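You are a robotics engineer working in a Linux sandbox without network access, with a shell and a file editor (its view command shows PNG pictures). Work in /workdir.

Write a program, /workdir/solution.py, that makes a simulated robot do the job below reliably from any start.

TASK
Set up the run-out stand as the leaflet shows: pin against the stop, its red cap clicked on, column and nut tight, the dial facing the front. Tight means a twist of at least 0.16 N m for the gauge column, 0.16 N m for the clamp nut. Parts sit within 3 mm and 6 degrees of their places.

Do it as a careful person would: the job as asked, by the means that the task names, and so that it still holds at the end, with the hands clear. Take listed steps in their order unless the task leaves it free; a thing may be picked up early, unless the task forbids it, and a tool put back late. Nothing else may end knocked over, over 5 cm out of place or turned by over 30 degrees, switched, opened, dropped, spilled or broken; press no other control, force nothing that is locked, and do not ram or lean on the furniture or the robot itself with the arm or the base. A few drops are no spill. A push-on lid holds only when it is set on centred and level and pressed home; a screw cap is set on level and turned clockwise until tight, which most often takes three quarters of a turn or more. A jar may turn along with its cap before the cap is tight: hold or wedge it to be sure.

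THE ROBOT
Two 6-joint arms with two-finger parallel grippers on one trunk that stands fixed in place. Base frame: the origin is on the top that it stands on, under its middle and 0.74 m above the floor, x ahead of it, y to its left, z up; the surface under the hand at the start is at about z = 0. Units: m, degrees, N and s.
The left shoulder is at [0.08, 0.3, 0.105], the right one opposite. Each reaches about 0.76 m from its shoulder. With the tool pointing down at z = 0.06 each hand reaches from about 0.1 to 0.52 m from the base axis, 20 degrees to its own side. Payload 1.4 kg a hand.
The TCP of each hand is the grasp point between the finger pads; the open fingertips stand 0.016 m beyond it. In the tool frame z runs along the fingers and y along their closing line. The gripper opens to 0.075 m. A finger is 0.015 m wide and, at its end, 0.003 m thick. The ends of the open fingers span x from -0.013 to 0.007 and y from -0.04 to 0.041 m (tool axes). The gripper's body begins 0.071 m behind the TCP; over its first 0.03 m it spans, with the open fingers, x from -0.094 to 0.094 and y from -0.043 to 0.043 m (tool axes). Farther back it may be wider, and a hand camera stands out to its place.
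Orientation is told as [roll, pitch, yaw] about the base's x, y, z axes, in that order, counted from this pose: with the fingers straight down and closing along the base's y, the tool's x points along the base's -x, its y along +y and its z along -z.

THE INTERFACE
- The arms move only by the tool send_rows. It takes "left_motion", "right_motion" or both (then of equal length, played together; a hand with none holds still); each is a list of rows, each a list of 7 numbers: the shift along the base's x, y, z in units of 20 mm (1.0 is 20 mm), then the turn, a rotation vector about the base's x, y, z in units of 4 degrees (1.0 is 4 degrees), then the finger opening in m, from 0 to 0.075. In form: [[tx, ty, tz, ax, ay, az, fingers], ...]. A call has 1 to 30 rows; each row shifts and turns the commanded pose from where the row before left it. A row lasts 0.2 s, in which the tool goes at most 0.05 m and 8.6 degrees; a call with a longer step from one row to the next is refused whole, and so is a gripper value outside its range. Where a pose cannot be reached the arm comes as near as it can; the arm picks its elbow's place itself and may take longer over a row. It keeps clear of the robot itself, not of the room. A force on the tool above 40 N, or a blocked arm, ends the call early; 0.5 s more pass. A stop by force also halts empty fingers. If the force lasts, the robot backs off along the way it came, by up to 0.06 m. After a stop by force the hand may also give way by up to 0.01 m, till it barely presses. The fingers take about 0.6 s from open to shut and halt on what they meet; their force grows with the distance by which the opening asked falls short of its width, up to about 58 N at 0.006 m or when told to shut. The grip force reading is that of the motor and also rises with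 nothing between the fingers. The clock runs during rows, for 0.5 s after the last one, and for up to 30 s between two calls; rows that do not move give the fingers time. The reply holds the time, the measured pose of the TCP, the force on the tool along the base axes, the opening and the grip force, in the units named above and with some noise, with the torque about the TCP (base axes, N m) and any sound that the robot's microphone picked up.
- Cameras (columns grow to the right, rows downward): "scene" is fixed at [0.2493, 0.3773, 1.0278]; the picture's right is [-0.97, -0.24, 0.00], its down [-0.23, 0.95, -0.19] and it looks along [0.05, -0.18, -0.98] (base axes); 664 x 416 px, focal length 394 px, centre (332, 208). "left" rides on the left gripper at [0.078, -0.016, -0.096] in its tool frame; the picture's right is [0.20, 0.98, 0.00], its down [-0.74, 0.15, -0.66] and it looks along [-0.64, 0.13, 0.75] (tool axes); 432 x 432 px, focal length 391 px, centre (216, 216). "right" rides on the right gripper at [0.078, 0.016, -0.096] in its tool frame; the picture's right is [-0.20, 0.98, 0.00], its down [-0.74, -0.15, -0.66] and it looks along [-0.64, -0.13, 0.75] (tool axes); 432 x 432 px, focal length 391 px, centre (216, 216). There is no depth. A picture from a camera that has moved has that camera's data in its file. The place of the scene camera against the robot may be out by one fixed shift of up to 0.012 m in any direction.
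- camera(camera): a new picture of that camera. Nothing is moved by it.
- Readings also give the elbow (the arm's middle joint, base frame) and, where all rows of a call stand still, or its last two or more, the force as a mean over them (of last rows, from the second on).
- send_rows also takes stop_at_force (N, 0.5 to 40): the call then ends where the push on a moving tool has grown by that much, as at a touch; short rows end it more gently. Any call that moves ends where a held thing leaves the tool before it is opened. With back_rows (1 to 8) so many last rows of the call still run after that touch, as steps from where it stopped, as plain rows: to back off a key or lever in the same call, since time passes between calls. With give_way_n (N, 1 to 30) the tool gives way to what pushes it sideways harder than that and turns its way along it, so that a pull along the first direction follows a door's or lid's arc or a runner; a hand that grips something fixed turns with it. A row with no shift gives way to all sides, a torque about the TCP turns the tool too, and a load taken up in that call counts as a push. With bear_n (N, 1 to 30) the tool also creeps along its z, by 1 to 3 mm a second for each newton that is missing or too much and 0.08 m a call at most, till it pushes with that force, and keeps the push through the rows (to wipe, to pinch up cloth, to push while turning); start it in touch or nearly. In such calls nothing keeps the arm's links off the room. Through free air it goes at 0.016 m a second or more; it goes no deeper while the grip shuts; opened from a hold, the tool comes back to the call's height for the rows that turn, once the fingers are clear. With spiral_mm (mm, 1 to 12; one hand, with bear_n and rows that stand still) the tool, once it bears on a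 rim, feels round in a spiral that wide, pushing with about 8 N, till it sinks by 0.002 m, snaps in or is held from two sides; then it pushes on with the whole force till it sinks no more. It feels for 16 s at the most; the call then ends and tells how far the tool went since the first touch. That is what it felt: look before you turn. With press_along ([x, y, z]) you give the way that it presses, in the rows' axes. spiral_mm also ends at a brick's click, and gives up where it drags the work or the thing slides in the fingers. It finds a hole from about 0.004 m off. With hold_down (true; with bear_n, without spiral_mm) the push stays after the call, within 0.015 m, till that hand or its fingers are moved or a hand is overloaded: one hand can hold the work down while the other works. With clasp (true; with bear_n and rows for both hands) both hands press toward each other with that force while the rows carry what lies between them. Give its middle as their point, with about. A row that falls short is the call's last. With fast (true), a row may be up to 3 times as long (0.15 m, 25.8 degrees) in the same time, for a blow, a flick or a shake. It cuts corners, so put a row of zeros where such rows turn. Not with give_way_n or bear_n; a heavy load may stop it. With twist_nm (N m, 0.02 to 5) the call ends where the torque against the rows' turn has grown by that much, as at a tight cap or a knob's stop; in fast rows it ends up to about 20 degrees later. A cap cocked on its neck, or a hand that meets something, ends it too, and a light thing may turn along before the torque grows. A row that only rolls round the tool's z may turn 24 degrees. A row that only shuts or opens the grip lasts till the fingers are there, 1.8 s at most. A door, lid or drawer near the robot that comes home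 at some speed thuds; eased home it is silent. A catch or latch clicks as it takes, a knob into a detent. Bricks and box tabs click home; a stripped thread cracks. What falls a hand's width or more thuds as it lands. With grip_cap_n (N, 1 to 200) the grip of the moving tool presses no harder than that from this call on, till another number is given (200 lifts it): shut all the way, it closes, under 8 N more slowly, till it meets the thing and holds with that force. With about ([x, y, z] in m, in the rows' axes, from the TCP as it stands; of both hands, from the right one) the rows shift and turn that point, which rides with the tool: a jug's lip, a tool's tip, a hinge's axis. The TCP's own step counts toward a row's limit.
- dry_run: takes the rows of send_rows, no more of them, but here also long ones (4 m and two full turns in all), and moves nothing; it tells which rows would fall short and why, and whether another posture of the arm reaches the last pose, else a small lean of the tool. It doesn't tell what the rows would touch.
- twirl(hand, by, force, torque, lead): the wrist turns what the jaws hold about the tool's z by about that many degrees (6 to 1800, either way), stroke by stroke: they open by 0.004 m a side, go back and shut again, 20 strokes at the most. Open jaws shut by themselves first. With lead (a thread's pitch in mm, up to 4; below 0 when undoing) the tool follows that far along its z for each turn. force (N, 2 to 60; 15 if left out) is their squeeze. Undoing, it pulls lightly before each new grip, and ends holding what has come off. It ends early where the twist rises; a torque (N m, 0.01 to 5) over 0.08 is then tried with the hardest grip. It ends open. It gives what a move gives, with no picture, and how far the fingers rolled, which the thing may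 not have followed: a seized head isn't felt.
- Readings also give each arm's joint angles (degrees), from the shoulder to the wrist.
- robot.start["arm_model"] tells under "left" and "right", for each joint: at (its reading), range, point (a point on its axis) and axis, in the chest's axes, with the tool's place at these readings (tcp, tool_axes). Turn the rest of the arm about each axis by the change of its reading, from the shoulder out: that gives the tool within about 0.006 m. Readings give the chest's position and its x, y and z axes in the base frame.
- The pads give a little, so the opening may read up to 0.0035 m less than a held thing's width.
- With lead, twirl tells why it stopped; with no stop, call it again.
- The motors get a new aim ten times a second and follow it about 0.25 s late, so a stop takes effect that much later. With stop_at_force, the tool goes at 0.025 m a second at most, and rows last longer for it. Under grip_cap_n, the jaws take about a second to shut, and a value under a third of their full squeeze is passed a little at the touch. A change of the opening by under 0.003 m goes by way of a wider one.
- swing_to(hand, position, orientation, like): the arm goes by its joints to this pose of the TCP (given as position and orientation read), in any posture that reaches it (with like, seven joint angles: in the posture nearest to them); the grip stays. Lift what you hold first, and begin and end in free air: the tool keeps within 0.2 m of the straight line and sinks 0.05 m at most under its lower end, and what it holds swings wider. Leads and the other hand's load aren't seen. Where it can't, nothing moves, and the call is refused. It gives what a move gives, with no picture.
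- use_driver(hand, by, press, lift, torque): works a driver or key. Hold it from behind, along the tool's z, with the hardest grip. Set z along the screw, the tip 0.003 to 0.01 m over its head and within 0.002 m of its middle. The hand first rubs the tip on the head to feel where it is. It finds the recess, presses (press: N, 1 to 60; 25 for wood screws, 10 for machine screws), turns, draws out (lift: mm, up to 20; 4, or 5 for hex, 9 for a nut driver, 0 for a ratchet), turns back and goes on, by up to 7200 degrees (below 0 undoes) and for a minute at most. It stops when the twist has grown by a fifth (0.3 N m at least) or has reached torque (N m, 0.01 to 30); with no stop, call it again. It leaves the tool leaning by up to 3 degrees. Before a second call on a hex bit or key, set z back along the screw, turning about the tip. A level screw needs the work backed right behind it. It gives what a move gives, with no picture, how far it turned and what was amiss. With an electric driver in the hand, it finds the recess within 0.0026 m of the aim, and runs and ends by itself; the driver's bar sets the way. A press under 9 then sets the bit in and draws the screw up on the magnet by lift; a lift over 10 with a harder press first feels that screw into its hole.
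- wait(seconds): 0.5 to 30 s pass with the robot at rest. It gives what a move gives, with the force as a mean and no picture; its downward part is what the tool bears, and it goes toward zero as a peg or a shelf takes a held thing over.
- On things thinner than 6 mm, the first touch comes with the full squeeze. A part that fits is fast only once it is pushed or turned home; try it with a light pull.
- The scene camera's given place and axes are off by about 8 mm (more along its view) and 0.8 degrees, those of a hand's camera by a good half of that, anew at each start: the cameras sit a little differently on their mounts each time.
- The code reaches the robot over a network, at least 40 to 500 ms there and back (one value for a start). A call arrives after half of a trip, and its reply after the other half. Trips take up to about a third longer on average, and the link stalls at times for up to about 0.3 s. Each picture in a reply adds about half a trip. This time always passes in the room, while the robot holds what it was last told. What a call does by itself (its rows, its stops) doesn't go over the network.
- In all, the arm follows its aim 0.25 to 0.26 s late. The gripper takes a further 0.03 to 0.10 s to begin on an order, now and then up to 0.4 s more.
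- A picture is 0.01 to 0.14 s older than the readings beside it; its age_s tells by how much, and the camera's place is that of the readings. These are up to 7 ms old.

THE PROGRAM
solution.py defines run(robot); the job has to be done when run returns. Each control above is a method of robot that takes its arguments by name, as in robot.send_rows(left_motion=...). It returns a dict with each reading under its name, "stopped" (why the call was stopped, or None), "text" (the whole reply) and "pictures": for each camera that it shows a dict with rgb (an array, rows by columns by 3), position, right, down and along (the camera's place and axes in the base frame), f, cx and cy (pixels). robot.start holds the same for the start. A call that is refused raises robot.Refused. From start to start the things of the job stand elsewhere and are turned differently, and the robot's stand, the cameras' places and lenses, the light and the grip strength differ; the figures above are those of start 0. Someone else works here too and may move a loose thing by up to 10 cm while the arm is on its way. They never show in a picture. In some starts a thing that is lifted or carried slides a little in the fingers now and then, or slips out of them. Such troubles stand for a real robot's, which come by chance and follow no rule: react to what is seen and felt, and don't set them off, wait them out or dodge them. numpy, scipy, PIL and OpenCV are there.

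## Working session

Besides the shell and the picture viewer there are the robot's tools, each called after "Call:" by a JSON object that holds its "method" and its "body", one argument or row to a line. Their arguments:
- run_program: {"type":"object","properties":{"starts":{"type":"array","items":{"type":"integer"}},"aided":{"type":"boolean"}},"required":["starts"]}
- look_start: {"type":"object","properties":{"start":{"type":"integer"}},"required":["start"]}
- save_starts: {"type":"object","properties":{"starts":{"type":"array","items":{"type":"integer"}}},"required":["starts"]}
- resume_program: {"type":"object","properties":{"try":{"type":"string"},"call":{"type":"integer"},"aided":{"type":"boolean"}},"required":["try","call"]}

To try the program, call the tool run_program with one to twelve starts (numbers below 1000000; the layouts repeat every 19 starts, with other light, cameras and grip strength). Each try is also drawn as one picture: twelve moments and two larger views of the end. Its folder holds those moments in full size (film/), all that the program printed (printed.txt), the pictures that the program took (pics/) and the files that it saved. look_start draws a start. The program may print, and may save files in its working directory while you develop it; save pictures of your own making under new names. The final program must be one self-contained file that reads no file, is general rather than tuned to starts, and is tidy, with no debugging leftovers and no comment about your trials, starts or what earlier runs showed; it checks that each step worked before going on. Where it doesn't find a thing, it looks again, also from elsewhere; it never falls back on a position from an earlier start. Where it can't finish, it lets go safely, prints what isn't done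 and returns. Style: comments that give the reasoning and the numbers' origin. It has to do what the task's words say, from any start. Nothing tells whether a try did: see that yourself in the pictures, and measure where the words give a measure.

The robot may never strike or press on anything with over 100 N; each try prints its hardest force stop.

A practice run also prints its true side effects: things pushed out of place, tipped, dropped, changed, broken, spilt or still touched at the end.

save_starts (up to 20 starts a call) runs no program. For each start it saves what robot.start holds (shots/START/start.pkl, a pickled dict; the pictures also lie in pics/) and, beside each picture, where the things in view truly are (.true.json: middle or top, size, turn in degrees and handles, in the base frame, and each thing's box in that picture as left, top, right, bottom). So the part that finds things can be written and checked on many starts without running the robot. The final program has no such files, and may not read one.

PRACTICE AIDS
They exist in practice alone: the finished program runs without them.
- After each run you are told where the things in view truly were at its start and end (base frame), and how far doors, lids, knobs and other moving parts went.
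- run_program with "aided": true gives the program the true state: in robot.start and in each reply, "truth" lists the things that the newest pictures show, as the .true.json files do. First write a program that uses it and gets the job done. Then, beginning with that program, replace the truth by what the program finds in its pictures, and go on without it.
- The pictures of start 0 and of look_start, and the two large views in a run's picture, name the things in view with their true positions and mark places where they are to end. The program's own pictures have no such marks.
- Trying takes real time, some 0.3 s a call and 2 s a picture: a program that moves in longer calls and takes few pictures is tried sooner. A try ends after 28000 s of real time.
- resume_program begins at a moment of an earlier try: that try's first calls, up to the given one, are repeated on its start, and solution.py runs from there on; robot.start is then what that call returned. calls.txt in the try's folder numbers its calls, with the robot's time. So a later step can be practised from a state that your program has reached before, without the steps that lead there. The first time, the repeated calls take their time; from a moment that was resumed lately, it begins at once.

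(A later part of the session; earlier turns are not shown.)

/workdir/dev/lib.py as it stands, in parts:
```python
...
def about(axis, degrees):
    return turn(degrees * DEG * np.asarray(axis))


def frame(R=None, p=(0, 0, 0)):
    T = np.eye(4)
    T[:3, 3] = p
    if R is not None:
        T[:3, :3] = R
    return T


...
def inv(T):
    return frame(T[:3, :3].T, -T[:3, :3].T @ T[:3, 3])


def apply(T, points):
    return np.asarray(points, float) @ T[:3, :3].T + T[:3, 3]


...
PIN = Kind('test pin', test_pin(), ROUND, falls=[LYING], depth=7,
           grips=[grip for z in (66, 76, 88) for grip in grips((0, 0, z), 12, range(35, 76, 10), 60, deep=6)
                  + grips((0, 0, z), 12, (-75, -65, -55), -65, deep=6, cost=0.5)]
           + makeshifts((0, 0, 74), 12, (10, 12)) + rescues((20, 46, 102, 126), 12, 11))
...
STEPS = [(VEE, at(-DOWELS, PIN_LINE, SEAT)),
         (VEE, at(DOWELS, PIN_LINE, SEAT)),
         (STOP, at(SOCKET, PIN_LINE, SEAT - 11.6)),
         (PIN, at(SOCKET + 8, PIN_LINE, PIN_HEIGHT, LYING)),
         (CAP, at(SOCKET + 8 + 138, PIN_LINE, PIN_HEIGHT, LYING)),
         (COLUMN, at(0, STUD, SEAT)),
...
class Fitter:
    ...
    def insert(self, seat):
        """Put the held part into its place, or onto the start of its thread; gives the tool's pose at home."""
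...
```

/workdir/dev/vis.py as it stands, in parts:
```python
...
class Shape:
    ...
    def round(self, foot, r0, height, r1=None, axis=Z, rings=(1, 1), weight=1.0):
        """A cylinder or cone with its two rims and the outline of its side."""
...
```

Call:
{"method": "run_program", "body": {
  "starts": [2000,2001,2002,2003,2004,2005,2006,2007,2008,2009,2010,2011]
}}

```text
start 2000: the program ran to its end; ended at 1196 s after 836 calls; force stops 0; side effects: none; picture: runs/045_start2000/film.png
truly, at the start (base frame, m): stand base middle [0.29, 0.202, 0.016], turned -147.0 degrees; vee block middle [0.287, 0.384, 0.02], turned -120.0 degrees; vee block middle [0.462, 0.384, 0.02], turned -15.0 degrees; end stop middle [0.528, 0.363, 0.031], turned -129.0 degrees; guide rod middle [0.566, 0.257, 0.065], turned -144.0 degrees; height sleeve middle [0.312, -0.07, 0.025], turned -104.0 degrees; gauge arm middle [0.09, 0.109, 0.008], turned 121.0 degrees; dial gauge middle [0.622, 0.298, 0.061], turned -132.0 degrees; turning cap middle [0.171, -0.033, 0.009], turned -168.0 degrees; gauge column middle [0.287, -0.019, 0.045], turned -143.0 degrees; clamp nut middle [0.191, 0.064, 0.01], turned -167.0 degrees; marker pen middle [0.262, -0.346, 0.009], turned -165.0 degrees; gauge holder middle [0.572, 0.262, 0.023], turned -144.0 degrees; leaflet middle [0.58, 0.002, 0.133], turned -137.0 degrees
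truly, at the end (base frame, m): stand base middle [0.29, 0.202, 0.016], turned -147.0 degrees; vee block middle [0.309, 0.254, 0.043], turned -147.0 degrees; vee block middle [0.234, 0.205, 0.043], turned 33.0 degrees; end stop middle [0.343, 0.276, 0.042], turned -147.0 degrees; stepped test pin middle [0.273, 0.231, 0.059], turned -57.0 degrees; guide rod middle [0.295, 0.195, 0.058], turned -178.0 degrees; height sleeve middle [0.315, 0.165, 0.065], turned -86.0 degrees; gauge arm middle [0.294, 0.197, 0.097], turned -147.0 degrees; dial gauge middle [0.272, 0.23, 0.12], turned -146.0 degrees; turning cap middle [0.213, 0.192, 0.059], turned 123.0 degrees; gauge column middle [0.314, 0.165, 0.068], turned -152.0 degrees; clamp nut middle [0.314, 0.165, 0.116], turned -173.0 degrees; marker pen middle [0.262, -0.346, 0.009], turned -165.0 degrees
vee block: the part has slipped out of the fingers
gauge column: tight with 0.33 N m after 4.0 turns
clamp nut: tight with 0.66 N m after 5.3 turns
The stand is set up.

start 2001: the program ran to its end; ended at 2466 s after 1635 calls; force stops 1, the hardest at 49 N; side effects: none; picture: runs/045_start2001/film.png
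truly, at the start (base frame, m): stand base middle [0.318, 0.183, 0.016], turned -135.0 degrees; vee block middle [0.358, 0.395, 0.02], turned -108.0 degrees; vee block middle [0.441, 0.372, 0.02], turned -24.0 degrees; end stop middle [0.433, 0.53, 0.031], turned -110.0 degrees; stepped test pin middle [0.486, 0.24, 0.083], turned -144.0 degrees; guide rod middle [0.53, 0.272, 0.065], turned -144.0 degrees; height sleeve middle [0.238, -0.017, 0.025], turned -151.0 degrees; gauge arm middle [0.059, 0.104, 0.008], turned 109.0 degrees; dial gauge middle [0.587, 0.313, 0.061], turned -132.0 degrees; turning cap middle [0.121, 0.0, 0.009], turned -148.0 degrees; gauge column middle [0.316, 0.017, 0.045], turned -161.0 degrees; clamp nut middle [0.137, 0.19, 0.01], turned -135.0 degrees; marker pen middle [0.262, -0.346, 0.009], turned -165.0 degrees; gauge holder middle [0.536, 0.276, 0.023], turned -144.0 degrees; leaflet middle [0.545, 0.007, 0.133], turned -126.0 degrees
truly, at the end (base frame, m): stand base middle [0.318, 0.183, 0.016], turned -135.0 degrees; vee block middle [0.325, 0.24, 0.043], turned -135.0 degrees; vee block middle [0.262, 0.175, 0.043], turned 46.0 degrees; end stop middle [0.353, 0.267, 0.042], turned -135.0 degrees; stepped test pin middle [0.217, 0.562, 0.012], turned -8.0 degrees; guide rod middle [0.53, 0.272, 0.065], turned -144.0 degrees; height sleeve middle [0.238, -0.017, 0.025], turned -151.0 degrees; gauge arm middle [0.059, 0.104, 0.008], turned 109.0 degrees; dial gauge middle [0.587, 0.313, 0.061], turned -133.0 degrees; turning cap middle [0.179, 0.501, 0.019], turned 146.0 degrees; gauge column middle [0.316, 0.017, 0.045], turned -161.0 degrees; clamp nut middle [0.137, 0.19, 0.01], turned -135.0 degrees; marker pen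 middle [0.262, -0.346, 0.009], turned -165.0 degrees; worn wheel middle [-0.12, -0.474, 0.007], turned -135.0 degrees; gauge holder middle [0.536, 0.276, 0.023], turned -144.0 degrees
red cap: the cap does not click
red cap: the cap does not click
test pin: the test pin is not where it was
test pin: the arm cannot bring the test pin to its place
test pin: the arm cannot bring the test pin to its place
test pin: the test pin does not sit right
red cap: the red cap is not where it was
red cap: the cap does not click
test pin: the test pin is not where it was
test pin: the test pin does not sit right
test pin: the red cap is not where it was
red cap: no grip on the red cap is within reach
red cap: the arm did not get through: stopped in row 10 (left hand): the force on the too
test pin: the test pin does not sit right
test pin: the arm cannot bring the test pin to its place
test pin: the arm cannot bring the test pin to its place
test pin: the test pin is not where it was
test pin: the test pin is not to be found
test pin: the test pin is not where it was
test pin: the test pin is not to be found
test pin: the test pin is not where it was
test pin: the test pin is not to be found
test pin: the test pin is not where it was
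gave up on the test pin
Not in place: test pin, red cap, gauge column, height sleeve, guide rod, gauge arm, clamp nut, dial gauge

start 2002: the program ran to its end; ended at 1623 s after 1123 calls; force stops 0; side effects: none; picture: runs/045_start2002/film.png
truly, at the start (base frame, m): stand base middle [0.355, 0.121, 0.016], turned -148.0 degrees; vee block middle [0.224, 0.319, 0.02], turned -102.0 degrees; vee block middle [0.372, 0.367, 0.02], turned -53.0 degrees; end stop middle [0.509, 0.429, 0.031], turned -153.0 degrees; stepped test pin middle [0.471, 0.259, 0.083], turned -157.0 degrees; guide rod middle [0.521, 0.28, 0.065], turned -157.0 degrees; height sleeve middle [0.309, -0.127, 0.025], turned -173.0 degrees; gauge arm middle [0.059, 0.143, 0.008], turned 163.0 degrees; dial gauge middle [0.585, 0.307, 0.061], turned -145.0 degrees; turning cap middle [0.131, -0.074, 0.009], turned -110.0 degrees; gauge column middle [0.28, -0.075, 0.045], turned -155.0 degrees; clamp nut middle [0.212, 0.025, 0.01], turned -174.0 degrees; marker pen middle [0.262, -0.417, 0.009], turned -165.0 degrees; leaflet middle [0.545, -0.013, 0.133], turned -132.0 degrees; gauge holder middle [0.528, 0.283, 0.023], turned -157.0 degrees
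truly, at the end (base frame, m): stand base middle [0.355, 0.121, 0.016], turned -148.0 degrees; vee block middle [0.299, 0.126, 0.043], turned -148.0 degrees; vee block middle [0.375, 0.174, 0.043], turned 32.0 degrees; end stop middle [0.409, 0.195, 0.042], turned -58.0 degrees; stepped test pin middle [0.339, 0.151, 0.059], turned 122.0 degrees; guide rod middle [0.359, 0.115, 0.058], turned 154.0 degrees; height sleeve middle [0.378, 0.084, 0.065], turned -108.0 degrees; gauge arm middle [0.359, 0.117, 0.097], turned -149.0 degrees; dial gauge middle [0.338, 0.151, 0.12], turned -146.0 degrees; turning cap middle [0.278, 0.113, 0.059], turned 122.0 degrees; gauge column middle [0.378, 0.084, 0.068], turned -78.0 degrees; clamp nut middle [0.378, 0.084, 0.116], turned 163.0 degrees; marker pen middle [0.262, -0.417, 0.009], turned -165.0 degrees; gauge holder middle [0.528, 0.283, 0.023], turned -157.0 degrees; worn wheel middle [-0.12, -0.544, 0.007], turned -135.0 degrees; leaflet middle [0.545, -0.013, 0.133], turned -132.0 degrees
vee block: the part has slipped out of the fingers
vee block: the part has slipped out of the fingers
end stop: the part has slipped out of the fingers
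gauge column: tight with 0.31 N m after 4.0 turns
gauge arm: no grip on the gauge arm is within reach
gauge arm: no grip on the gauge arm is within reach
clamp nut: tight with 0.69 N m after 5.3 turns
The stand is set up.

start 2003: the program ran to its end; ended at 1278 s after 940 calls; force stops 0; side effects: none; picture: runs/045_start2003/film.png
truly, at the start (base frame, m): stand base middle [0.286, 0.224, 0.016], turned -164.0 degrees; vee block middle [0.346, 0.391, 0.02], turned -127.0 degrees; vee block middle [0.412, 0.459, 0.02], turned -57.0 degrees; end stop middle [0.51, 0.487, 0.031], turned -158.0 degrees; stepped test pin middle [0.483, 0.314, 0.083], turned -164.0 degrees; guide rod middle [0.535, 0.33, 0.065], turned -164.0 degrees; height sleeve middle [0.141, -0.058, 0.025], turned -101.0 degrees; gauge arm middle [0.075, 0.106, 0.008], turned 146.0 degrees; dial gauge middle [0.602, 0.349, 0.061], turned -152.0 degrees; turning cap middle [0.225, 0.009, 0.009], turned -154.0 degrees; gauge column middle [0.336, 0.059, 0.045], turned -111.0 degrees; clamp nut middle [0.178, 0.071, 0.01], turned -134.0 degrees; marker pen middle [0.262, -0.346, 0.009], turned -165.0 degrees; leaflet middle [0.55, 0.029, 0.133], turned -124.0 degrees
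truly, at the end (base frame, m): stand base middle [0.286, 0.224, 0.016], turned -164.0 degrees; vee block middle [0.32, 0.269, 0.043], turned -164.0 degrees; vee block middle [0.234, 0.244, 0.043], turned 16.0 degrees; end stop middle [0.358, 0.28, 0.042], turned -164.0 degrees; stepped test pin middle [0.278, 0.257, 0.059], turned 106.0 degrees; guide rod middle [0.288, 0.216, 0.058], turned 125.0 degrees; height sleeve middle [0.298, 0.181, 0.065], turned -59.0 degrees; gauge arm middle [0.287, 0.218, 0.097], turned -163.0 degrees; dial gauge middle [0.277, 0.257, 0.12], turned -164.0 degrees; turning cap middle [0.209, 0.237, 0.059], turned 106.0 degrees; gauge column middle [0.298, 0.181, 0.068], turned 9.0 degrees; clamp nut middle [0.298, 0.181, 0.116], turned -148.0 degrees; marker pen middle [0.262, -0.346, 0.009], turned -165.0 degrees; gauge holder middle [0.542, 0.332, 0.023], turned -164.0 degrees; leaflet middle [0.55, 0.029, 0.133], turned -124.0 degrees
gauge column: tight with 0.32 N m after 4.0 turns
clamp nut: tight with 0.61 N m after 5.3 turns
dial gauge: the dial gauge does not sit right
dial gauge: the dial gauge does not sit right
The stand is set up.

start 2004: the program ran to its end; ended at 1402 s after 845 calls; force stops 0; side effects: none; picture: runs/045_start2004/film.png
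truly, at the start (base frame, m): stand base middle [0.3, 0.216, 0.016], turned -126.0 degrees; vee block middle [0.23, 0.381, 0.02], turned -141.0 degrees; vee block middle [0.388, 0.418, 0.02], turned -69.0 degrees; end stop middle [0.426, 0.537, 0.031], turned -125.0 degrees; stepped test pin middle [0.492, 0.25, 0.083], turned -132.0 degrees; guide rod middle [0.528, 0.29, 0.065], turned -132.0 degrees; height sleeve middle [0.193, -0.042, 0.025], turned -126.0 degrees; gauge arm middle [0.084, 0.164, 0.008], turned 143.0 degrees; dial gauge middle [0.575, 0.342, 0.061], turned -120.0 degrees; turning cap middle [0.166, 0.017, 0.009], turned -125.0 degrees; gauge column middle [0.243, 0.037, 0.045], turned -155.0 degrees; clamp nut middle [0.149, 0.091, 0.01], turned -144.0 degrees; marker pen middle [0.262, -0.346, 0.009], turned -165.0 degrees; leaflet middle [0.497, 0.012, 0.133], turned -127.0 degrees
truly, at the end (base frame, m): stand base middle [0.3, 0.216, 0.016], turned -126.0 degrees; vee block middle [0.3, 0.272, 0.043], turned -126.0 degrees; vee block middle [0.247, 0.2, 0.043], turned -126.0 degrees; end stop middle [0.324, 0.304, 0.042], turned -126.0 degrees; stepped test pin middle [0.275, 0.238, 0.059], turned 144.0 degrees; guide rod middle [0.307, 0.211, 0.058], turned -171.0 degrees; height sleeve middle [0.336, 0.189, 0.065], turned -88.0 degrees; gauge arm middle [0.306, 0.212, 0.097], turned -127.0 degrees; dial gauge middle [0.273, 0.237, 0.12], turned -127.0 degrees; turning cap middle [0.232, 0.18, 0.059], turned 144.0 degrees; gauge column middle [0.336, 0.19, 0.068], turned -71.0 degrees; clamp nut middle [0.336, 0.19, 0.116], turned -144.0 degrees; marker pen middle [0.262, -0.346, 0.009], turned -165.0 degrees; leaflet middle [0.497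, 0.012, 0.133], turned -127.0 degrees; gauge holder middle [0.533, 0.296, 0.023], turned -132.0 degrees
gauge column: tight with 0.29 N m after 4.1 turns
clamp nut: tight with 0.67 N m after 5.3 turns
The stand is set up.

start 2005: the program ran to its end; ended at 1544 s after 889 calls; force stops 0; side effects: none; picture: runs/045_start2005/film.png
truly, at the start (base frame, m): stand base middle [0.393, -0.176, 0.016], turned -67.0 degrees; vee block middle [0.178, -0.145, 0.02], turned -2.0 degrees; vee block middle [0.112, -0.169, 0.02], turned 55.0 degrees; end stop middle [0.145, 0.042, 0.031], turned -72.0 degrees; stepped test pin middle [0.298, -0.022, 0.083], turned -59.0 degrees; guide rod middle [0.27, 0.025, 0.065], turned -59.0 degrees; height sleeve middle [0.648, -0.25, 0.025], turned -26.0 degrees; gauge arm middle [0.371, -0.408, 0.008], turned -168.0 degrees; dial gauge middle [0.234, 0.085, 0.061], turned -47.0 degrees; turning cap middle [0.512, -0.423, 0.009], turned -17.0 degrees; gauge column middle [0.556, -0.277, 0.045], turned -29.0 degrees; clamp nut middle [0.454, -0.365, 0.01], turned -67.0 degrees; gauge holder middle [0.266, 0.032, 0.023], turned -59.0 degrees; leaflet middle [0.584, 0.016, 0.133], turned -42.0 degrees
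truly, at the end (base frame, m): stand base middle [0.393, -0.176, 0.016], turned -67.0 degrees; vee block middle [0.344, -0.148, 0.043], turned 113.0 degrees; vee block middle [0.379, -0.231, 0.043], turned -67.0 degrees; end stop middle [0.328, -0.111, 0.042], turned -157.0 degrees; stepped test pin middle [0.361, -0.187, 0.059], turned -157.0 degrees; gauge arm middle [0.399, -0.174, 0.097], turned -67.0 degrees; dial gauge middle [0.361, -0.189, 0.12], turned -67.0 degrees; turning cap middle [0.389, -0.253, 0.059], turned -157.0 degrees; clamp nut middle [0.433, -0.159, 0.116], turned -100.0 degrees; gauge holder middle [0.266, 0.032, 0.023], turned -59.0 degrees; insulating tape middle [0.057, 0.594, 0.01], turned -45.0 degrees
gauge column: tight with 0.34 N m after 4.1 turns
clamp nut: tight with 0.67 N m after 5.3 turns
The stand is set up.

start 2006: the program ran to its end; ended at 1495 s after 867 calls; force stops 0; side effects: none; picture: runs/045_start2006/film.png
truly, at the start (base frame, m): stand base middle [0.302, 0.205, 0.016], turned -110.0 degrees; vee block middle [0.314, 0.42, 0.02], turned -139.0 degrees; vee block middle [0.418, 0.432, 0.02], turned -23.0 degrees; end stop middle [0.475, 0.488, 0.031], turned -103.0 degrees; stepped test pin middle [0.476, 0.343, 0.083], turned -145.0 degrees; guide rod middle [0.52, 0.374, 0.065], turned -145.0 degrees; height sleeve middle [0.122, -0.049, 0.025], turned -128.0 degrees; gauge arm middle [0.081, 0.135, 0.008], turned 167.0 degrees; dial gauge middle [0.577, 0.414, 0.061], turned -133.0 degrees; turning cap middle [0.114, 0.038, 0.009], turned -119.0 degrees; gauge column middle [0.246, -0.015, 0.045], turned -120.0 degrees; clamp nut middle [0.19, 0.062, 0.01], turned -116.0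 degrees; marker pen middle [0.262, -0.346, 0.009], turned -165.0 degrees; leaflet middle [0.496, -0.014, 0.133], turned -147.0 degrees; gauge holder middle [0.526, 0.379, 0.023], turned -145.0 degrees
truly, at the end (base frame, m): stand base middle [0.302, 0.205, 0.016], turned -110.0 degrees; vee block middle [0.286, 0.259, 0.043], turned -110.0 degrees; vee block middle [0.254, 0.174, 0.043], turned -110.0 degrees; end stop middle [0.299, 0.296, 0.042], turned -110.0 degrees; stepped test pin middle [0.271, 0.218, 0.059], turned -20.0 degrees; guide rod middle [0.309, 0.202, 0.058], turned -167.0 degrees; height sleeve middle [0.343, 0.189, 0.065], turned -60.0 degrees; gauge arm middle [0.308, 0.203, 0.097], turned -110.0 degrees; dial gauge middle [0.27, 0.217, 0.12], turned -111.0 degrees; turning cap middle [0.246, 0.151, 0.059], turned 160.0 degrees; gauge column middle [0.343, 0.19, 0.068], turned 15.0 degrees; clamp nut middle [0.343, 0.19, 0.116], turned -102.0 degrees; marker pen middle [0.262, -0.346, 0.009], turned -165.0 degrees; worn wheel middle [-0.12, -0.474, 0.007], turned -135.0 degrees; leaflet middle [0.496, -0.014, 0.133], turned -147.0 degrees; gauge holder middle [0.527, 0.378, 0.023], turned -145.0 degrees
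gauge column: tight with 0.30 N m after 4.0 turns
gauge arm: no grip on the gauge arm is within reach
gauge arm: no grip on the gauge arm is within reach
clamp nut: tight with 0.70 N m after 5.3 turns
The stand is set up.

start 2007: the program ran to its end; ended at 1465 s after 1066 calls; force stops 0; side effects: none; picture: runs/045_start2007/film.png
truly, at the start (base frame, m): stand base middle [0.293, 0.118, 0.016], turned -130.0 degrees; vee block middle [0.398, 0.305, 0.02], turned -116.0 degrees; vee block middle [0.327, 0.379, 0.02], turned -32.0 degrees; end stop middle [0.391, 0.446, 0.031], turned -140.0 degrees; guide rod middle [0.533, 0.245, 0.065], turned -99.0 degrees; height sleeve middle [0.154, 0.024, 0.025], turned -132.0 degrees; gauge arm middle [0.108, 0.181, 0.008], turned 170.0 degrees; dial gauge middle [0.544, 0.314, 0.061], turned -87.0 degrees; turning cap middle [0.101, 0.006, 0.009], turned -125.0 degrees; gauge column middle [0.331, -0.04, 0.045], turned -134.0 degrees; clamp nut middle [0.231, -0.06, 0.01], turned -162.0 degrees; gauge holder middle [0.535, 0.253, 0.023], turned -99.0 degrees; marker pen middle [0.262, -0.417, 0.009], turned -165.0 degrees; leaflet middle [0.575, 0.001, 0.133], turned -132.0 degrees
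truly, at the end (base frame, m): stand base middle [0.292, 0.118, 0.016], turned -130.0 degrees; vee block middle [0.296, 0.174, 0.043], turned -130.0 degrees; vee block middle [0.238, 0.105, 0.043], turned -130.0 degrees; end stop middle [0.322, 0.205, 0.042], turned 140.0 degrees; stepped test pin middle [0.268, 0.141, 0.059], turned 140.0 degrees; guide rod middle [0.299, 0.112, 0.058], turned -133.0 degrees; height sleeve middle [0.326, 0.089, 0.065], turned -97.0 degrees; gauge arm middle [0.298, 0.114, 0.097], turned -131.0 degrees; dial gauge middle [0.267, 0.141, 0.12], turned -131.0 degrees; turning cap middle [0.222, 0.087, 0.059], turned -40.0 degrees; gauge column middle [0.326, 0.089, 0.068], turned -175.0 degrees; clamp nut middle [0.326, 0.089, 0.116], turned 78.0 degrees; marker pen middle [0.262, -0.417, 0.009], turned -165.0 degrees; worn wheel middle [-0.12, -0.544, 0.007], turned -135.0 degrees; gauge holder middle [0.535, 0.252, 0.023], turned -98.0 degrees
gauge column: tight with 0.36 N m after 4.0 turns
gauge arm: the arm cannot bring the gauge arm to its place
gauge arm: the arm cannot bring the gauge arm to its place
clamp nut: tight with 0.55 N m after 5.6 turns
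dial gauge: the dial gauge does not sit right
The stand is set up.

start 2008: the program ran to its end; ended at 1582 s after 1185 calls; force stops 0; side effects: none; picture: runs/045_start2008/film.png
truly, at the start (base frame, m): stand base middle [0.302, 0.18, 0.016], turned -126.0 degrees; vee block middle [0.365, 0.348, 0.02], turned -141.0 degrees; vee block middle [0.286, 0.393, 0.02], turned -17.0 degrees; end stop middle [0.451, 0.468, 0.031], turned -108.0 degrees; stepped test pin middle [0.437, 0.3, 0.083], turned -169.0 degrees; height sleeve middle [0.304, -0.001, 0.025], turned -110.0 degrees; gauge arm middle [0.115, 0.167, 0.008], turned 136.0 degrees; dial gauge middle [0.558, 0.324, 0.061], turned -157.0 degrees; turning cap middle [0.198, 0.064, 0.009], turned -150.0 degrees; gauge column middle [0.366, 0.063, 0.045], turned -138.0 degrees; clamp nut middle [0.132, 0.108, 0.01], turned -132.0 degrees; gauge holder middle [0.497, 0.312, 0.023], turned -169.0 degrees; marker pen middle [0.262, -0.346, 0.009], turned -165.0 degrees; leaflet middle [0.604, 0.055, 0.133], turned -134.0 degrees
truly, at the end (base frame, m): stand base middle [0.302, 0.18, 0.016], turned -126.0 degrees; vee block middle [0.301, 0.236, 0.043], turned -126.0 degrees; vee block middle [0.249, 0.163, 0.043], turned 54.0 degrees; end stop middle [0.325, 0.268, 0.042], turned -126.0 degrees; stepped test pin middle [0.276, 0.201, 0.059], turned 144.0 degrees; guide rod middle [0.309, 0.175, 0.058], turned 156.0 degrees; height sleeve middle [0.338, 0.154, 0.065], turned -91.0 degrees; gauge arm middle [0.307, 0.176, 0.097], turned -126.0 degrees; dial gauge middle [0.275, 0.199, 0.12], turned -125.0 degrees; turning cap middle [0.234, 0.143, 0.059], turned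 144.0 degrees; gauge column middle [0.338, 0.154, 0.068], turned -83.0 degrees; clamp nut middle [0.338, 0.154, 0.116], turned -134.0 degrees; marker pen middle [0.262, -0.346, 0.009], turned -165.0 degrees; gauge holder middle [0.497, 0.312, 0.023], turned -169.0 degrees; worn wheel middle [-0.12, -0.474, 0.007], turned -135.0 degrees
gauge column: tight with 0.31 N m after 4.1 turns
clamp nut: tight with 0.59 N m after 5.3 turns
dial gauge: the arm did not get through: left hand out of reach, approached as far as the ar
dial gauge: the arm cannot bring the dial gauge to its place
dial gauge: the part has slipped out of the fingers
dial gauge: the dial gauge does not sit right
The stand is set up.

start 2009: the program ran to its end; ended at 1242 s after 954 calls; force stops 0; side effects: none; picture: runs/045_start2009/film.png
truly, at the start (base frame, m): stand base middle [0.358, -0.204, 0.016], turned -34.0 degrees; vee block middle [0.26, -0.072, 0.02], turned -40.0 degrees; vee block middle [0.168, -0.08, 0.02], turned 75.0 degrees; stepped test pin middle [0.228, 0.005, 0.083], turned -51.0 degrees; guide rod middle [0.194, 0.047, 0.065], turned -51.0 degrees; height sleeve middle [0.579, -0.399, 0.025], turned -70.0 degrees; gauge arm middle [0.352, -0.438, 0.008], turned -138.0 degrees; dial gauge middle [0.15, 0.102, 0.061], turned -39.0 degrees; turning cap middle [0.411, -0.392, 0.009], turned -64.0 degrees; gauge column middle [0.537, -0.259, 0.045], turned -60.0 degrees; clamp nut middle [0.467, -0.351, 0.01], turned -52.0 degrees; gauge holder middle [0.189, 0.053, 0.023], turned -51.0 degrees; leaflet middle [0.632, -0.048, 0.133], turned -59.0 degrees
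truly, at the end (base frame, m): stand base middle [0.358, -0.204, 0.016], turned -34.0 degrees; vee block middle [0.302, -0.206, 0.043], turned -34.0 degrees; vee block middle [0.377, -0.257, 0.043], turned -34.0 degrees; end stop middle [0.269, -0.184, 0.042], turned -124.0 degrees; stepped test pin middle [0.338, -0.23, 0.059], turned -124.0 degrees; guide rod middle [0.363, -0.197, 0.058], turned -68.0 degrees; height sleeve middle [0.383, -0.167, 0.065], turned -29.0 degrees; gauge arm middle [0.362, -0.198, 0.097], turned -34.0 degrees; dial gauge middle [0.339, -0.231, 0.12], turned -34.0 degrees; turning cap middle [0.397, -0.27, 0.059], turned -124.0 degrees; gauge column middle [0.383, -0.167, 0.068], turned 25.0 degrees; clamp nut middle [0.383, -0.167, 0.116], turned -53.0 degrees; gauge holder middle [0.189, 0.053, 0.023], turned -51.0 degrees; insulating tape middle [0.057, 0.594, 0.01], turned -45.0 degrees
gauge column: tight with 0.42 N m after 4.1 turns
clamp nut: tight with 0.56 N m after 5.3 turns
The stand is set up.

start 2010: the program ran to its end; ended at 1424 s after 1031 calls; force stops 0; side effects: none; picture: runs/045_start2010/film.png
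truly, at the start (base frame, m): stand base middle [0.365, -0.149, 0.016], turned -48.0 degrees; vee block middle [0.163, -0.124, 0.02], turned 76.0 degrees; end stop middle [0.049, -0.094, 0.031], turned -35.0 degrees; stepped test pin middle [0.232, 0.002, 0.083], turned -45.0 degrees; guide rod middle [0.194, 0.04, 0.065], turned -45.0 degrees; height sleeve middle [0.63, -0.307, 0.025], turned -66.0 degrees; gauge arm middle [0.438, -0.457, 0.008], turned -172.0 degrees; dial gauge middle [0.144, 0.09, 0.061], turned -33.0 degrees; turning cap middle [0.411, -0.339, 0.009], turned -65.0 degrees; clamp nut middle [0.466, -0.309, 0.01], turned -33.0 degrees; gauge holder middle [0.188, 0.046, 0.023], turned -45.0 degrees; leaflet middle [0.547, -0.034, 0.133], turned -45.0 degrees
truly, at the end (base frame, m): stand base middle [0.365, -0.149, 0.016], turned -48.0 degrees; vee block middle [0.31, -0.138, 0.043], turned -48.0 degrees; vee block middle [0.37, -0.205, 0.043], turned -48.0 degrees; end stop middle [0.283, -0.108, 0.042], turned -138.0 degrees; stepped test pin middle [0.338, -0.17, 0.059], turned -138.0 degrees; gauge arm middle [0.37, -0.144, 0.097], turned -48.0 degrees; dial gauge middle [0.339, -0.172, 0.12], turned -47.0 degrees; turning cap middle [0.387, -0.222, 0.059], turned 42.0 degrees; clamp nut middle [0.398, -0.119, 0.116], turned -88.0 degrees; gauge holder middle [0.188, 0.046, 0.023], turned -45.0 degrees; insulating tape middle [0.057, 0.594, 0.01], turned -45.0 degrees; leaflet middle [0.547, -0.034, 0.133], turned -45.0 degrees
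gauge column: the gauge column has not caught its thread
gauge column: tight with 0.26 N m after 4.1 turns
clamp nut: the clamp nut is not where it was
clamp nut: tight with 0.55 N m after 5.3 turns
The stand is set up.

start 2011: the program ran to its end; ended at 1257 s after 868 calls; force stops 0; side effects: none; picture: runs/045_start2011/film.png
truly, at the start (base frame, m): stand base middle [0.286, 0.222, 0.016], turned -134.0 degrees; vee block middle [0.352, 0.374, 0.02], turned -126.0 degrees; vee block middle [0.435, 0.372, 0.02], turned -36.0 degrees; end stop middle [0.453, 0.544, 0.031], turned -116.0 degrees; stepped test pin middle [0.473, 0.279, 0.083], turned -150.0 degrees; guide rod middle [0.52, 0.306, 0.065], turned -150.0 degrees; height sleeve middle [0.117, -0.033, 0.025], turned -138.0 degrees; gauge arm middle [0.075, 0.14, 0.008], turned 140.0 degrees; dial gauge middle [0.581, 0.341, 0.061], turned -138.0 degrees; turning cap middle [0.145, 0.044, 0.009], turned -137.0 degrees; gauge column middle [0.299, -0.023, 0.045], turned -152.0 degrees; clamp nut middle [0.249, 0.019, 0.01], turned -138.0 degrees; gauge holder middle [0.527, 0.31, 0.023], turned -150.0 degrees; marker pen middle [0.262, -0.346, 0.009], turned -165.0 degrees; leaflet middle [0.552, 0.026, 0.133], turned -133.0 degrees
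truly, at the end (base frame, m): stand base middle [0.286, 0.222, 0.016], turned -134.0 degrees; vee block middle [0.293, 0.278, 0.043], turned -134.0 degrees; vee block middle [0.231, 0.213, 0.043], turned -134.0 degrees; end stop middle [0.321, 0.307, 0.042], turned -134.0 degrees; stepped test pin middle [0.264, 0.248, 0.059], turned 136.0 degrees; guide rod middle [0.292, 0.216, 0.058], turned 168.0 degrees; height sleeve middle [0.318, 0.191, 0.065], turned -92.0 degrees; gauge arm middle [0.291, 0.218, 0.097], turned -134.0 degrees; dial gauge middle [0.262, 0.246, 0.12], turned -133.0 degrees; turning cap middle [0.214, 0.196, 0.059], turned 136.0 degrees; gauge column middle [0.318, 0.192, 0.068], turned -66.0 degrees; clamp nut middle [0.318, 0.192, 0.116], turned -132.0 degrees; marker pen middle [0.262, -0.346, 0.009], turned -165.0 degrees; worn wheel middle [-0.12, -0.474, 0.007], turned -135.0 degrees; gauge holder middle [0.527, 0.31, 0.023], turned -150.0 degrees; leaflet middle [0.552, 0.026, 0.133], turned -133.0 degrees
gauge column: tight with 0.37 N m after 4.0 turns
clamp nut: tight with 0.74 N m after 5.3 turns
dial gauge: the dial gauge does not sit right
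The stand is set up.
```

```bash
cd /workdir; ls runs/045_start2001 runs/045_start2001/film; ls runs/045_start2001/pics | wc -l; cat > tmp/ends.py <<'EOF'
import sys; sys.path.insert(0,'../dev')
from lib import *
E={2000:((290,202,-147),[(309,254,43),(234,205,43),(343,276,42),(273,231,59),(213,192,59),(314,165,68),(315,165,65),(295,195,58),(294,197,97),(314,165,116),(272,230,120)]),
2002:((355,121,-148),[(375,174,43),(299,126,43),(409,195,42),(339,151,59),(278,113,59),(378,84,68),(378,84,65),(359,115,58),(359,117,97),(378,84,116),(338,151,120)]),
2003:((286,224,-164),[(320,269,43),(234,244,43),(358,280,42),(278,257,59),(209,237,59),(298,181,68),(298,181,65),(288,216,58),(287,218,97),(298,181,116),(277,257,120)]),
2004:((300,216,-126),[(300,272,43),(247,200,43),(324,304,42),(275,238,59),(232,180,59),(336,190,68),(336,189,65),(307,211,58),(306,212,97),(336,190,116),(273,237,120)]),
2005:((393,-176,-67),[(344,-148,43),(379,-231,43),(328,-111,42),(361,-187,59),(389,-253,59),None,None,None,(399,-174,97),(433,-159,116),(361,-189,120)]),
2006:((302,205,-110),[(286,259,43),(254,174,43),(299,296,42),(271,218,59),(246,151,59),(343,190,68),(343,189,65),(309,202,58),(308,203,97),(343,190,116),(270,217,120)]),
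2007:((292,118,-130),[(296,174,43),(238,105,43),(322,205,42),(268,141,59),(222,87,59),(326,89,68),(326,89,65),(299,112,58),(298,114,97),(326,89,116),(267,141,120)]),
2008:((302,180,-126),[(301,236,43),(249,163,43),(325,268,42),(276,201,59),(234,143,59),(338,154,68),(338,154,65),(309,175,58),(307,176,97),(338,154,116),(275,199,120)]),
2009:((358,-204,-34),[(302,-206,43),(377,-257,43),(269,-184,42),(338,-230,59),(397,-270,59),(383,-167,68),(383,-167,65),(363,-197,58),(362,-198,97),(383,-167,116),(339,-231,120)]),
2010:((365,-149,-48),[(310,-138,43),(370,-205,43),(283,-108,42),(338,-170,59),(387,-222,59),None,None,None,(370,-144,97),(398,-119,116),(339,-172,120)]),
2011:((286,222,-134),[(293,278,43),(231,213,43),(321,307,42),(264,248,59),(214,196,59),(318,192,68),(318,191,65),(292,216,58),(291,218,97),(318,192,116),(262,246,120)])}
print([k.name.split()[-1] for k,_ in STEPS])
for s,((x,y,a),L) in E.items():
    P=frame(about(Z,a),[x/1e3,y/1e3,0])
    print(s,[None if c is None else round(float(np.linalg.norm(apply(inv(P),np.array(c)/1e3)-apply(seat,k.middle))*1e3),1) for (k,seat),c in zip(STEPS,L)], 'pin x', ((apply(inv(P),np.array(L[3])/1e3)-apply(STEPS[3][1],PIN.middle))*1e3).round(1), 'cap-pin %.1f'%np.linalg.norm(np.subtract(L[3],L[4])))
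EOF
cd tmp; python ends.py; grep -n "def click_on" -A62 ../src/h_fitter.py
```

```text
runs/045_start2001:
calls.txt
film
film.png
pics
printed.txt
solution.py

runs/045_start2001/film:
00_0s.png
01_110s.png
02_269s.png
03_434s.png
04_758s.png
05_899s.png
06_1165s.png
07_1401s.png
08_1510s.png
09_1762s.png
10_2183s.png
11_2466s.png
882
['block', 'block', 'stop', 'pin', 'cap', 'column', 'sleeve', 'rod', 'arm', 'nut', 'gauge']
2000 [1.0, 0.7, 0.5, 0.7, 0.9, 1.2, 1.1, 0.4, 0.8, 0.5, 0.5] pin x [ 0.7 -0.1 -0.1] cap-pin 71.6
2002 [0.9, 0.6, 0.7, 0.4, 0.7, 1.4, 1.1, 1.3, 1.7, 1.0, 1.7] pin x [-0.1 -0.4 -0.1] cap-pin 71.9
2003 [0.6, 0.7, 0.7, 1.0, 1.4, 1.2, 0.7, 0.4, 1.0, 0.4, 0.7] pin x [ 0.8 -0.4 -0.1] cap-pin 71.8
2004 [0.7, 1.1, 1.2, 0.9, 0.4, 1.1, 1.1, 0.1, 0.9, 0.3, 1.2] pin x [-0.9  0.3 -0.1] cap-pin 72.2
2005 [0.8, 1.0, 0.9, 0.3, 0.4, None, None, None, 0.8, 1.1, 1.0] pin x [-0.1 -0.3 -0.1] cap-pin 71.7
2006 [0.4, 1.2, 0.8, 0.6, 1.0, 1.4, 1.3, 1.0, 0.6, 0.9, 0.6] pin x [ 0.6 -0.1 -0.1] cap-pin 71.5
2007 [0.8, 0.8, 0.9, 0.4, 0.4, 1.2, 0.8, 0.7, 1.2, 0.5, 1.6] pin x [ 0.1  0.3 -0.1] cap-pin 70.9
2008 [0.6, 0.8, 0.6, 0.6, 0.8, 1.1, 0.7, 0.1, 0.6, 0.3, 0.9] pin x [ 0.5  0.1 -0.1] cap-pin 71.6
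2009 [0.7, 0.5, 0.4, 0.8, 0.6, 1.1, 0.7, 0.3, 0.9, 0.3, 1.0] pin x [ 0.2  0.8 -0.1] cap-pin 71.3
2010 [0.4, 0.5, 0.1, 0.7, 1.0, None, None, None, 0.9, 0.3, 1.1] pin x [-0.2 -0.6 -0.1] cap-pin 71.4
2011 [0.5, 0.6, 0.5, 1.2, 0.5, 1.4, 0.7, 0.1, 0.8, 0.9, 0.7] pin x [-1.2 -0.4 -0.1] cap-pin 72.1
466:    def click_on(self, seat):
467-        """Push the cap over the pin's end until it snaps.
468-
469-        The camera looks down on it and so tells its height worst; that is tried out in steps of the chamfer's width.
470-        """
471-        hand, depth = self.hand, CAP.depth
472-        for steps in (0, 1, -1), (-2, 2, 0, -3):
473-            seen, way = self.line_up(seat, depth + 0.004)
474-            for step in steps:
475-                home = shifted(seen, (0.0007 + 0.0025 * step) * Z)      # the hand sinks a little as it advances
476-                self.exit = shifted(home, (depth + 0.008) * way)
477-                hand.settle(shifted(home, (depth + 0.003) * way), self.bench.hold[:3, 3])
478-                # A hard push against the pin's face would only lever the stop out of its socket.
479-                entered = self.slide(home, way, depth, 10, 0.003) < 0.003
480-                if entered and not hand.snapped:        # it snaps at about 15 N; till then the arm bends
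481-                    self.slide(home, way, 0, 25, -0.012)
482-                log('  insert red cap', step, entered, hand.snapped)  #dbg
483-                if hand.snapped:
484-                    self.capped = True
485-                    return
486-                hand.line(shifted(hand.tool, 0.004 * way))
487-                if entered:
488-                    raise Setback('the cap does not click')
489-        raise Setback('the cap does not go over the pin')
490-
491-    def push_home(self, out):
492-        """Push the capped pin, which has slid that far out, back against the stop with the shut fingertips."""
493-        bench, hand = self.bench, self.hand
494-        face = bench.pose(bench.plate) @ dict(STEPS)[CAP] @ frame(p=2 * CAP.middle)
495-        tips = np.array([face @ turn @ frame(about(Y, tilt) @ DOWN) @ at(0, 0, -FINGER[0, 0])
496-                         for turn in CAP.turns for tilt in (-60, -45, -30, 30, 45, 60)])
497-        first, last = shifted(tips, (out + 0.008) * face[:3, 2]), shifted(tips, -0.002 * face[:3, 2])     # more would tilt the stop
498-        space = bench.space(0, but=[thing for thing in bench.things if thing.kind in (PIN, CAP)])
499-        costs = space.cost(np.stack([first @ BACK, first, last], 1)) + abs(self.survey.motor_joints(last)[:, 4:]).sum(1)
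500-        for i in [i for i in np.argsort(costs)[:8] if costs[i] < np.inf]:
501-            space, hand.opening = bench.space(), 0
502-            if space.go(first[i] @ BACK, then=[last[i]]):
503-                log('  push home %.1f' % (out / MM), show(inv(face) @ last[i]))  #dbg
504-                self.exit = first[i] @ BACK
505-                hand.settle(first[i], within=0.001)
506-                hand.line(last[i], 0.002)
507-                log('   pushed', hand.force)  #dbg
508-                hand.line(first[i], 0.003)
509-                return self.withdraw()
510-
511-    def on_thread(self):
512-        """Whether the held part stays put under a light pull; the arm itself gives by up to 4 mm."""
513-        tool = self.hand.tool
514-        self.exit = shifted(tool, 0.012 * Z)
515-        stays = self.slide(self.exit, -Z, 0, 5, 0.004) > 0.004
516-        log('   on thread', stays, '%.1f' % ((self.hand.tool - tool)[2, 3] / MM), self.hand.force)  #dbg
517-        if stays:
518-            self.hand.line(tool)
519-        return stays
520-
521-    def screw(self, axis):
522-        """Turn the held part clockwise about the z of its seat, stroke by stroke, until it is tight."""
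523-        bench, hand, thing, hold, width = self.bench, self.hand, self.bench.held, self.bench.hold, self.hand.width
524-
525-        def tool(degrees, level):
526-            return axis @ frame(about(Z, degrees), level * Z) @ inv(hold)
527-
528-        def arc(start, end, level, lead=0.0):
```

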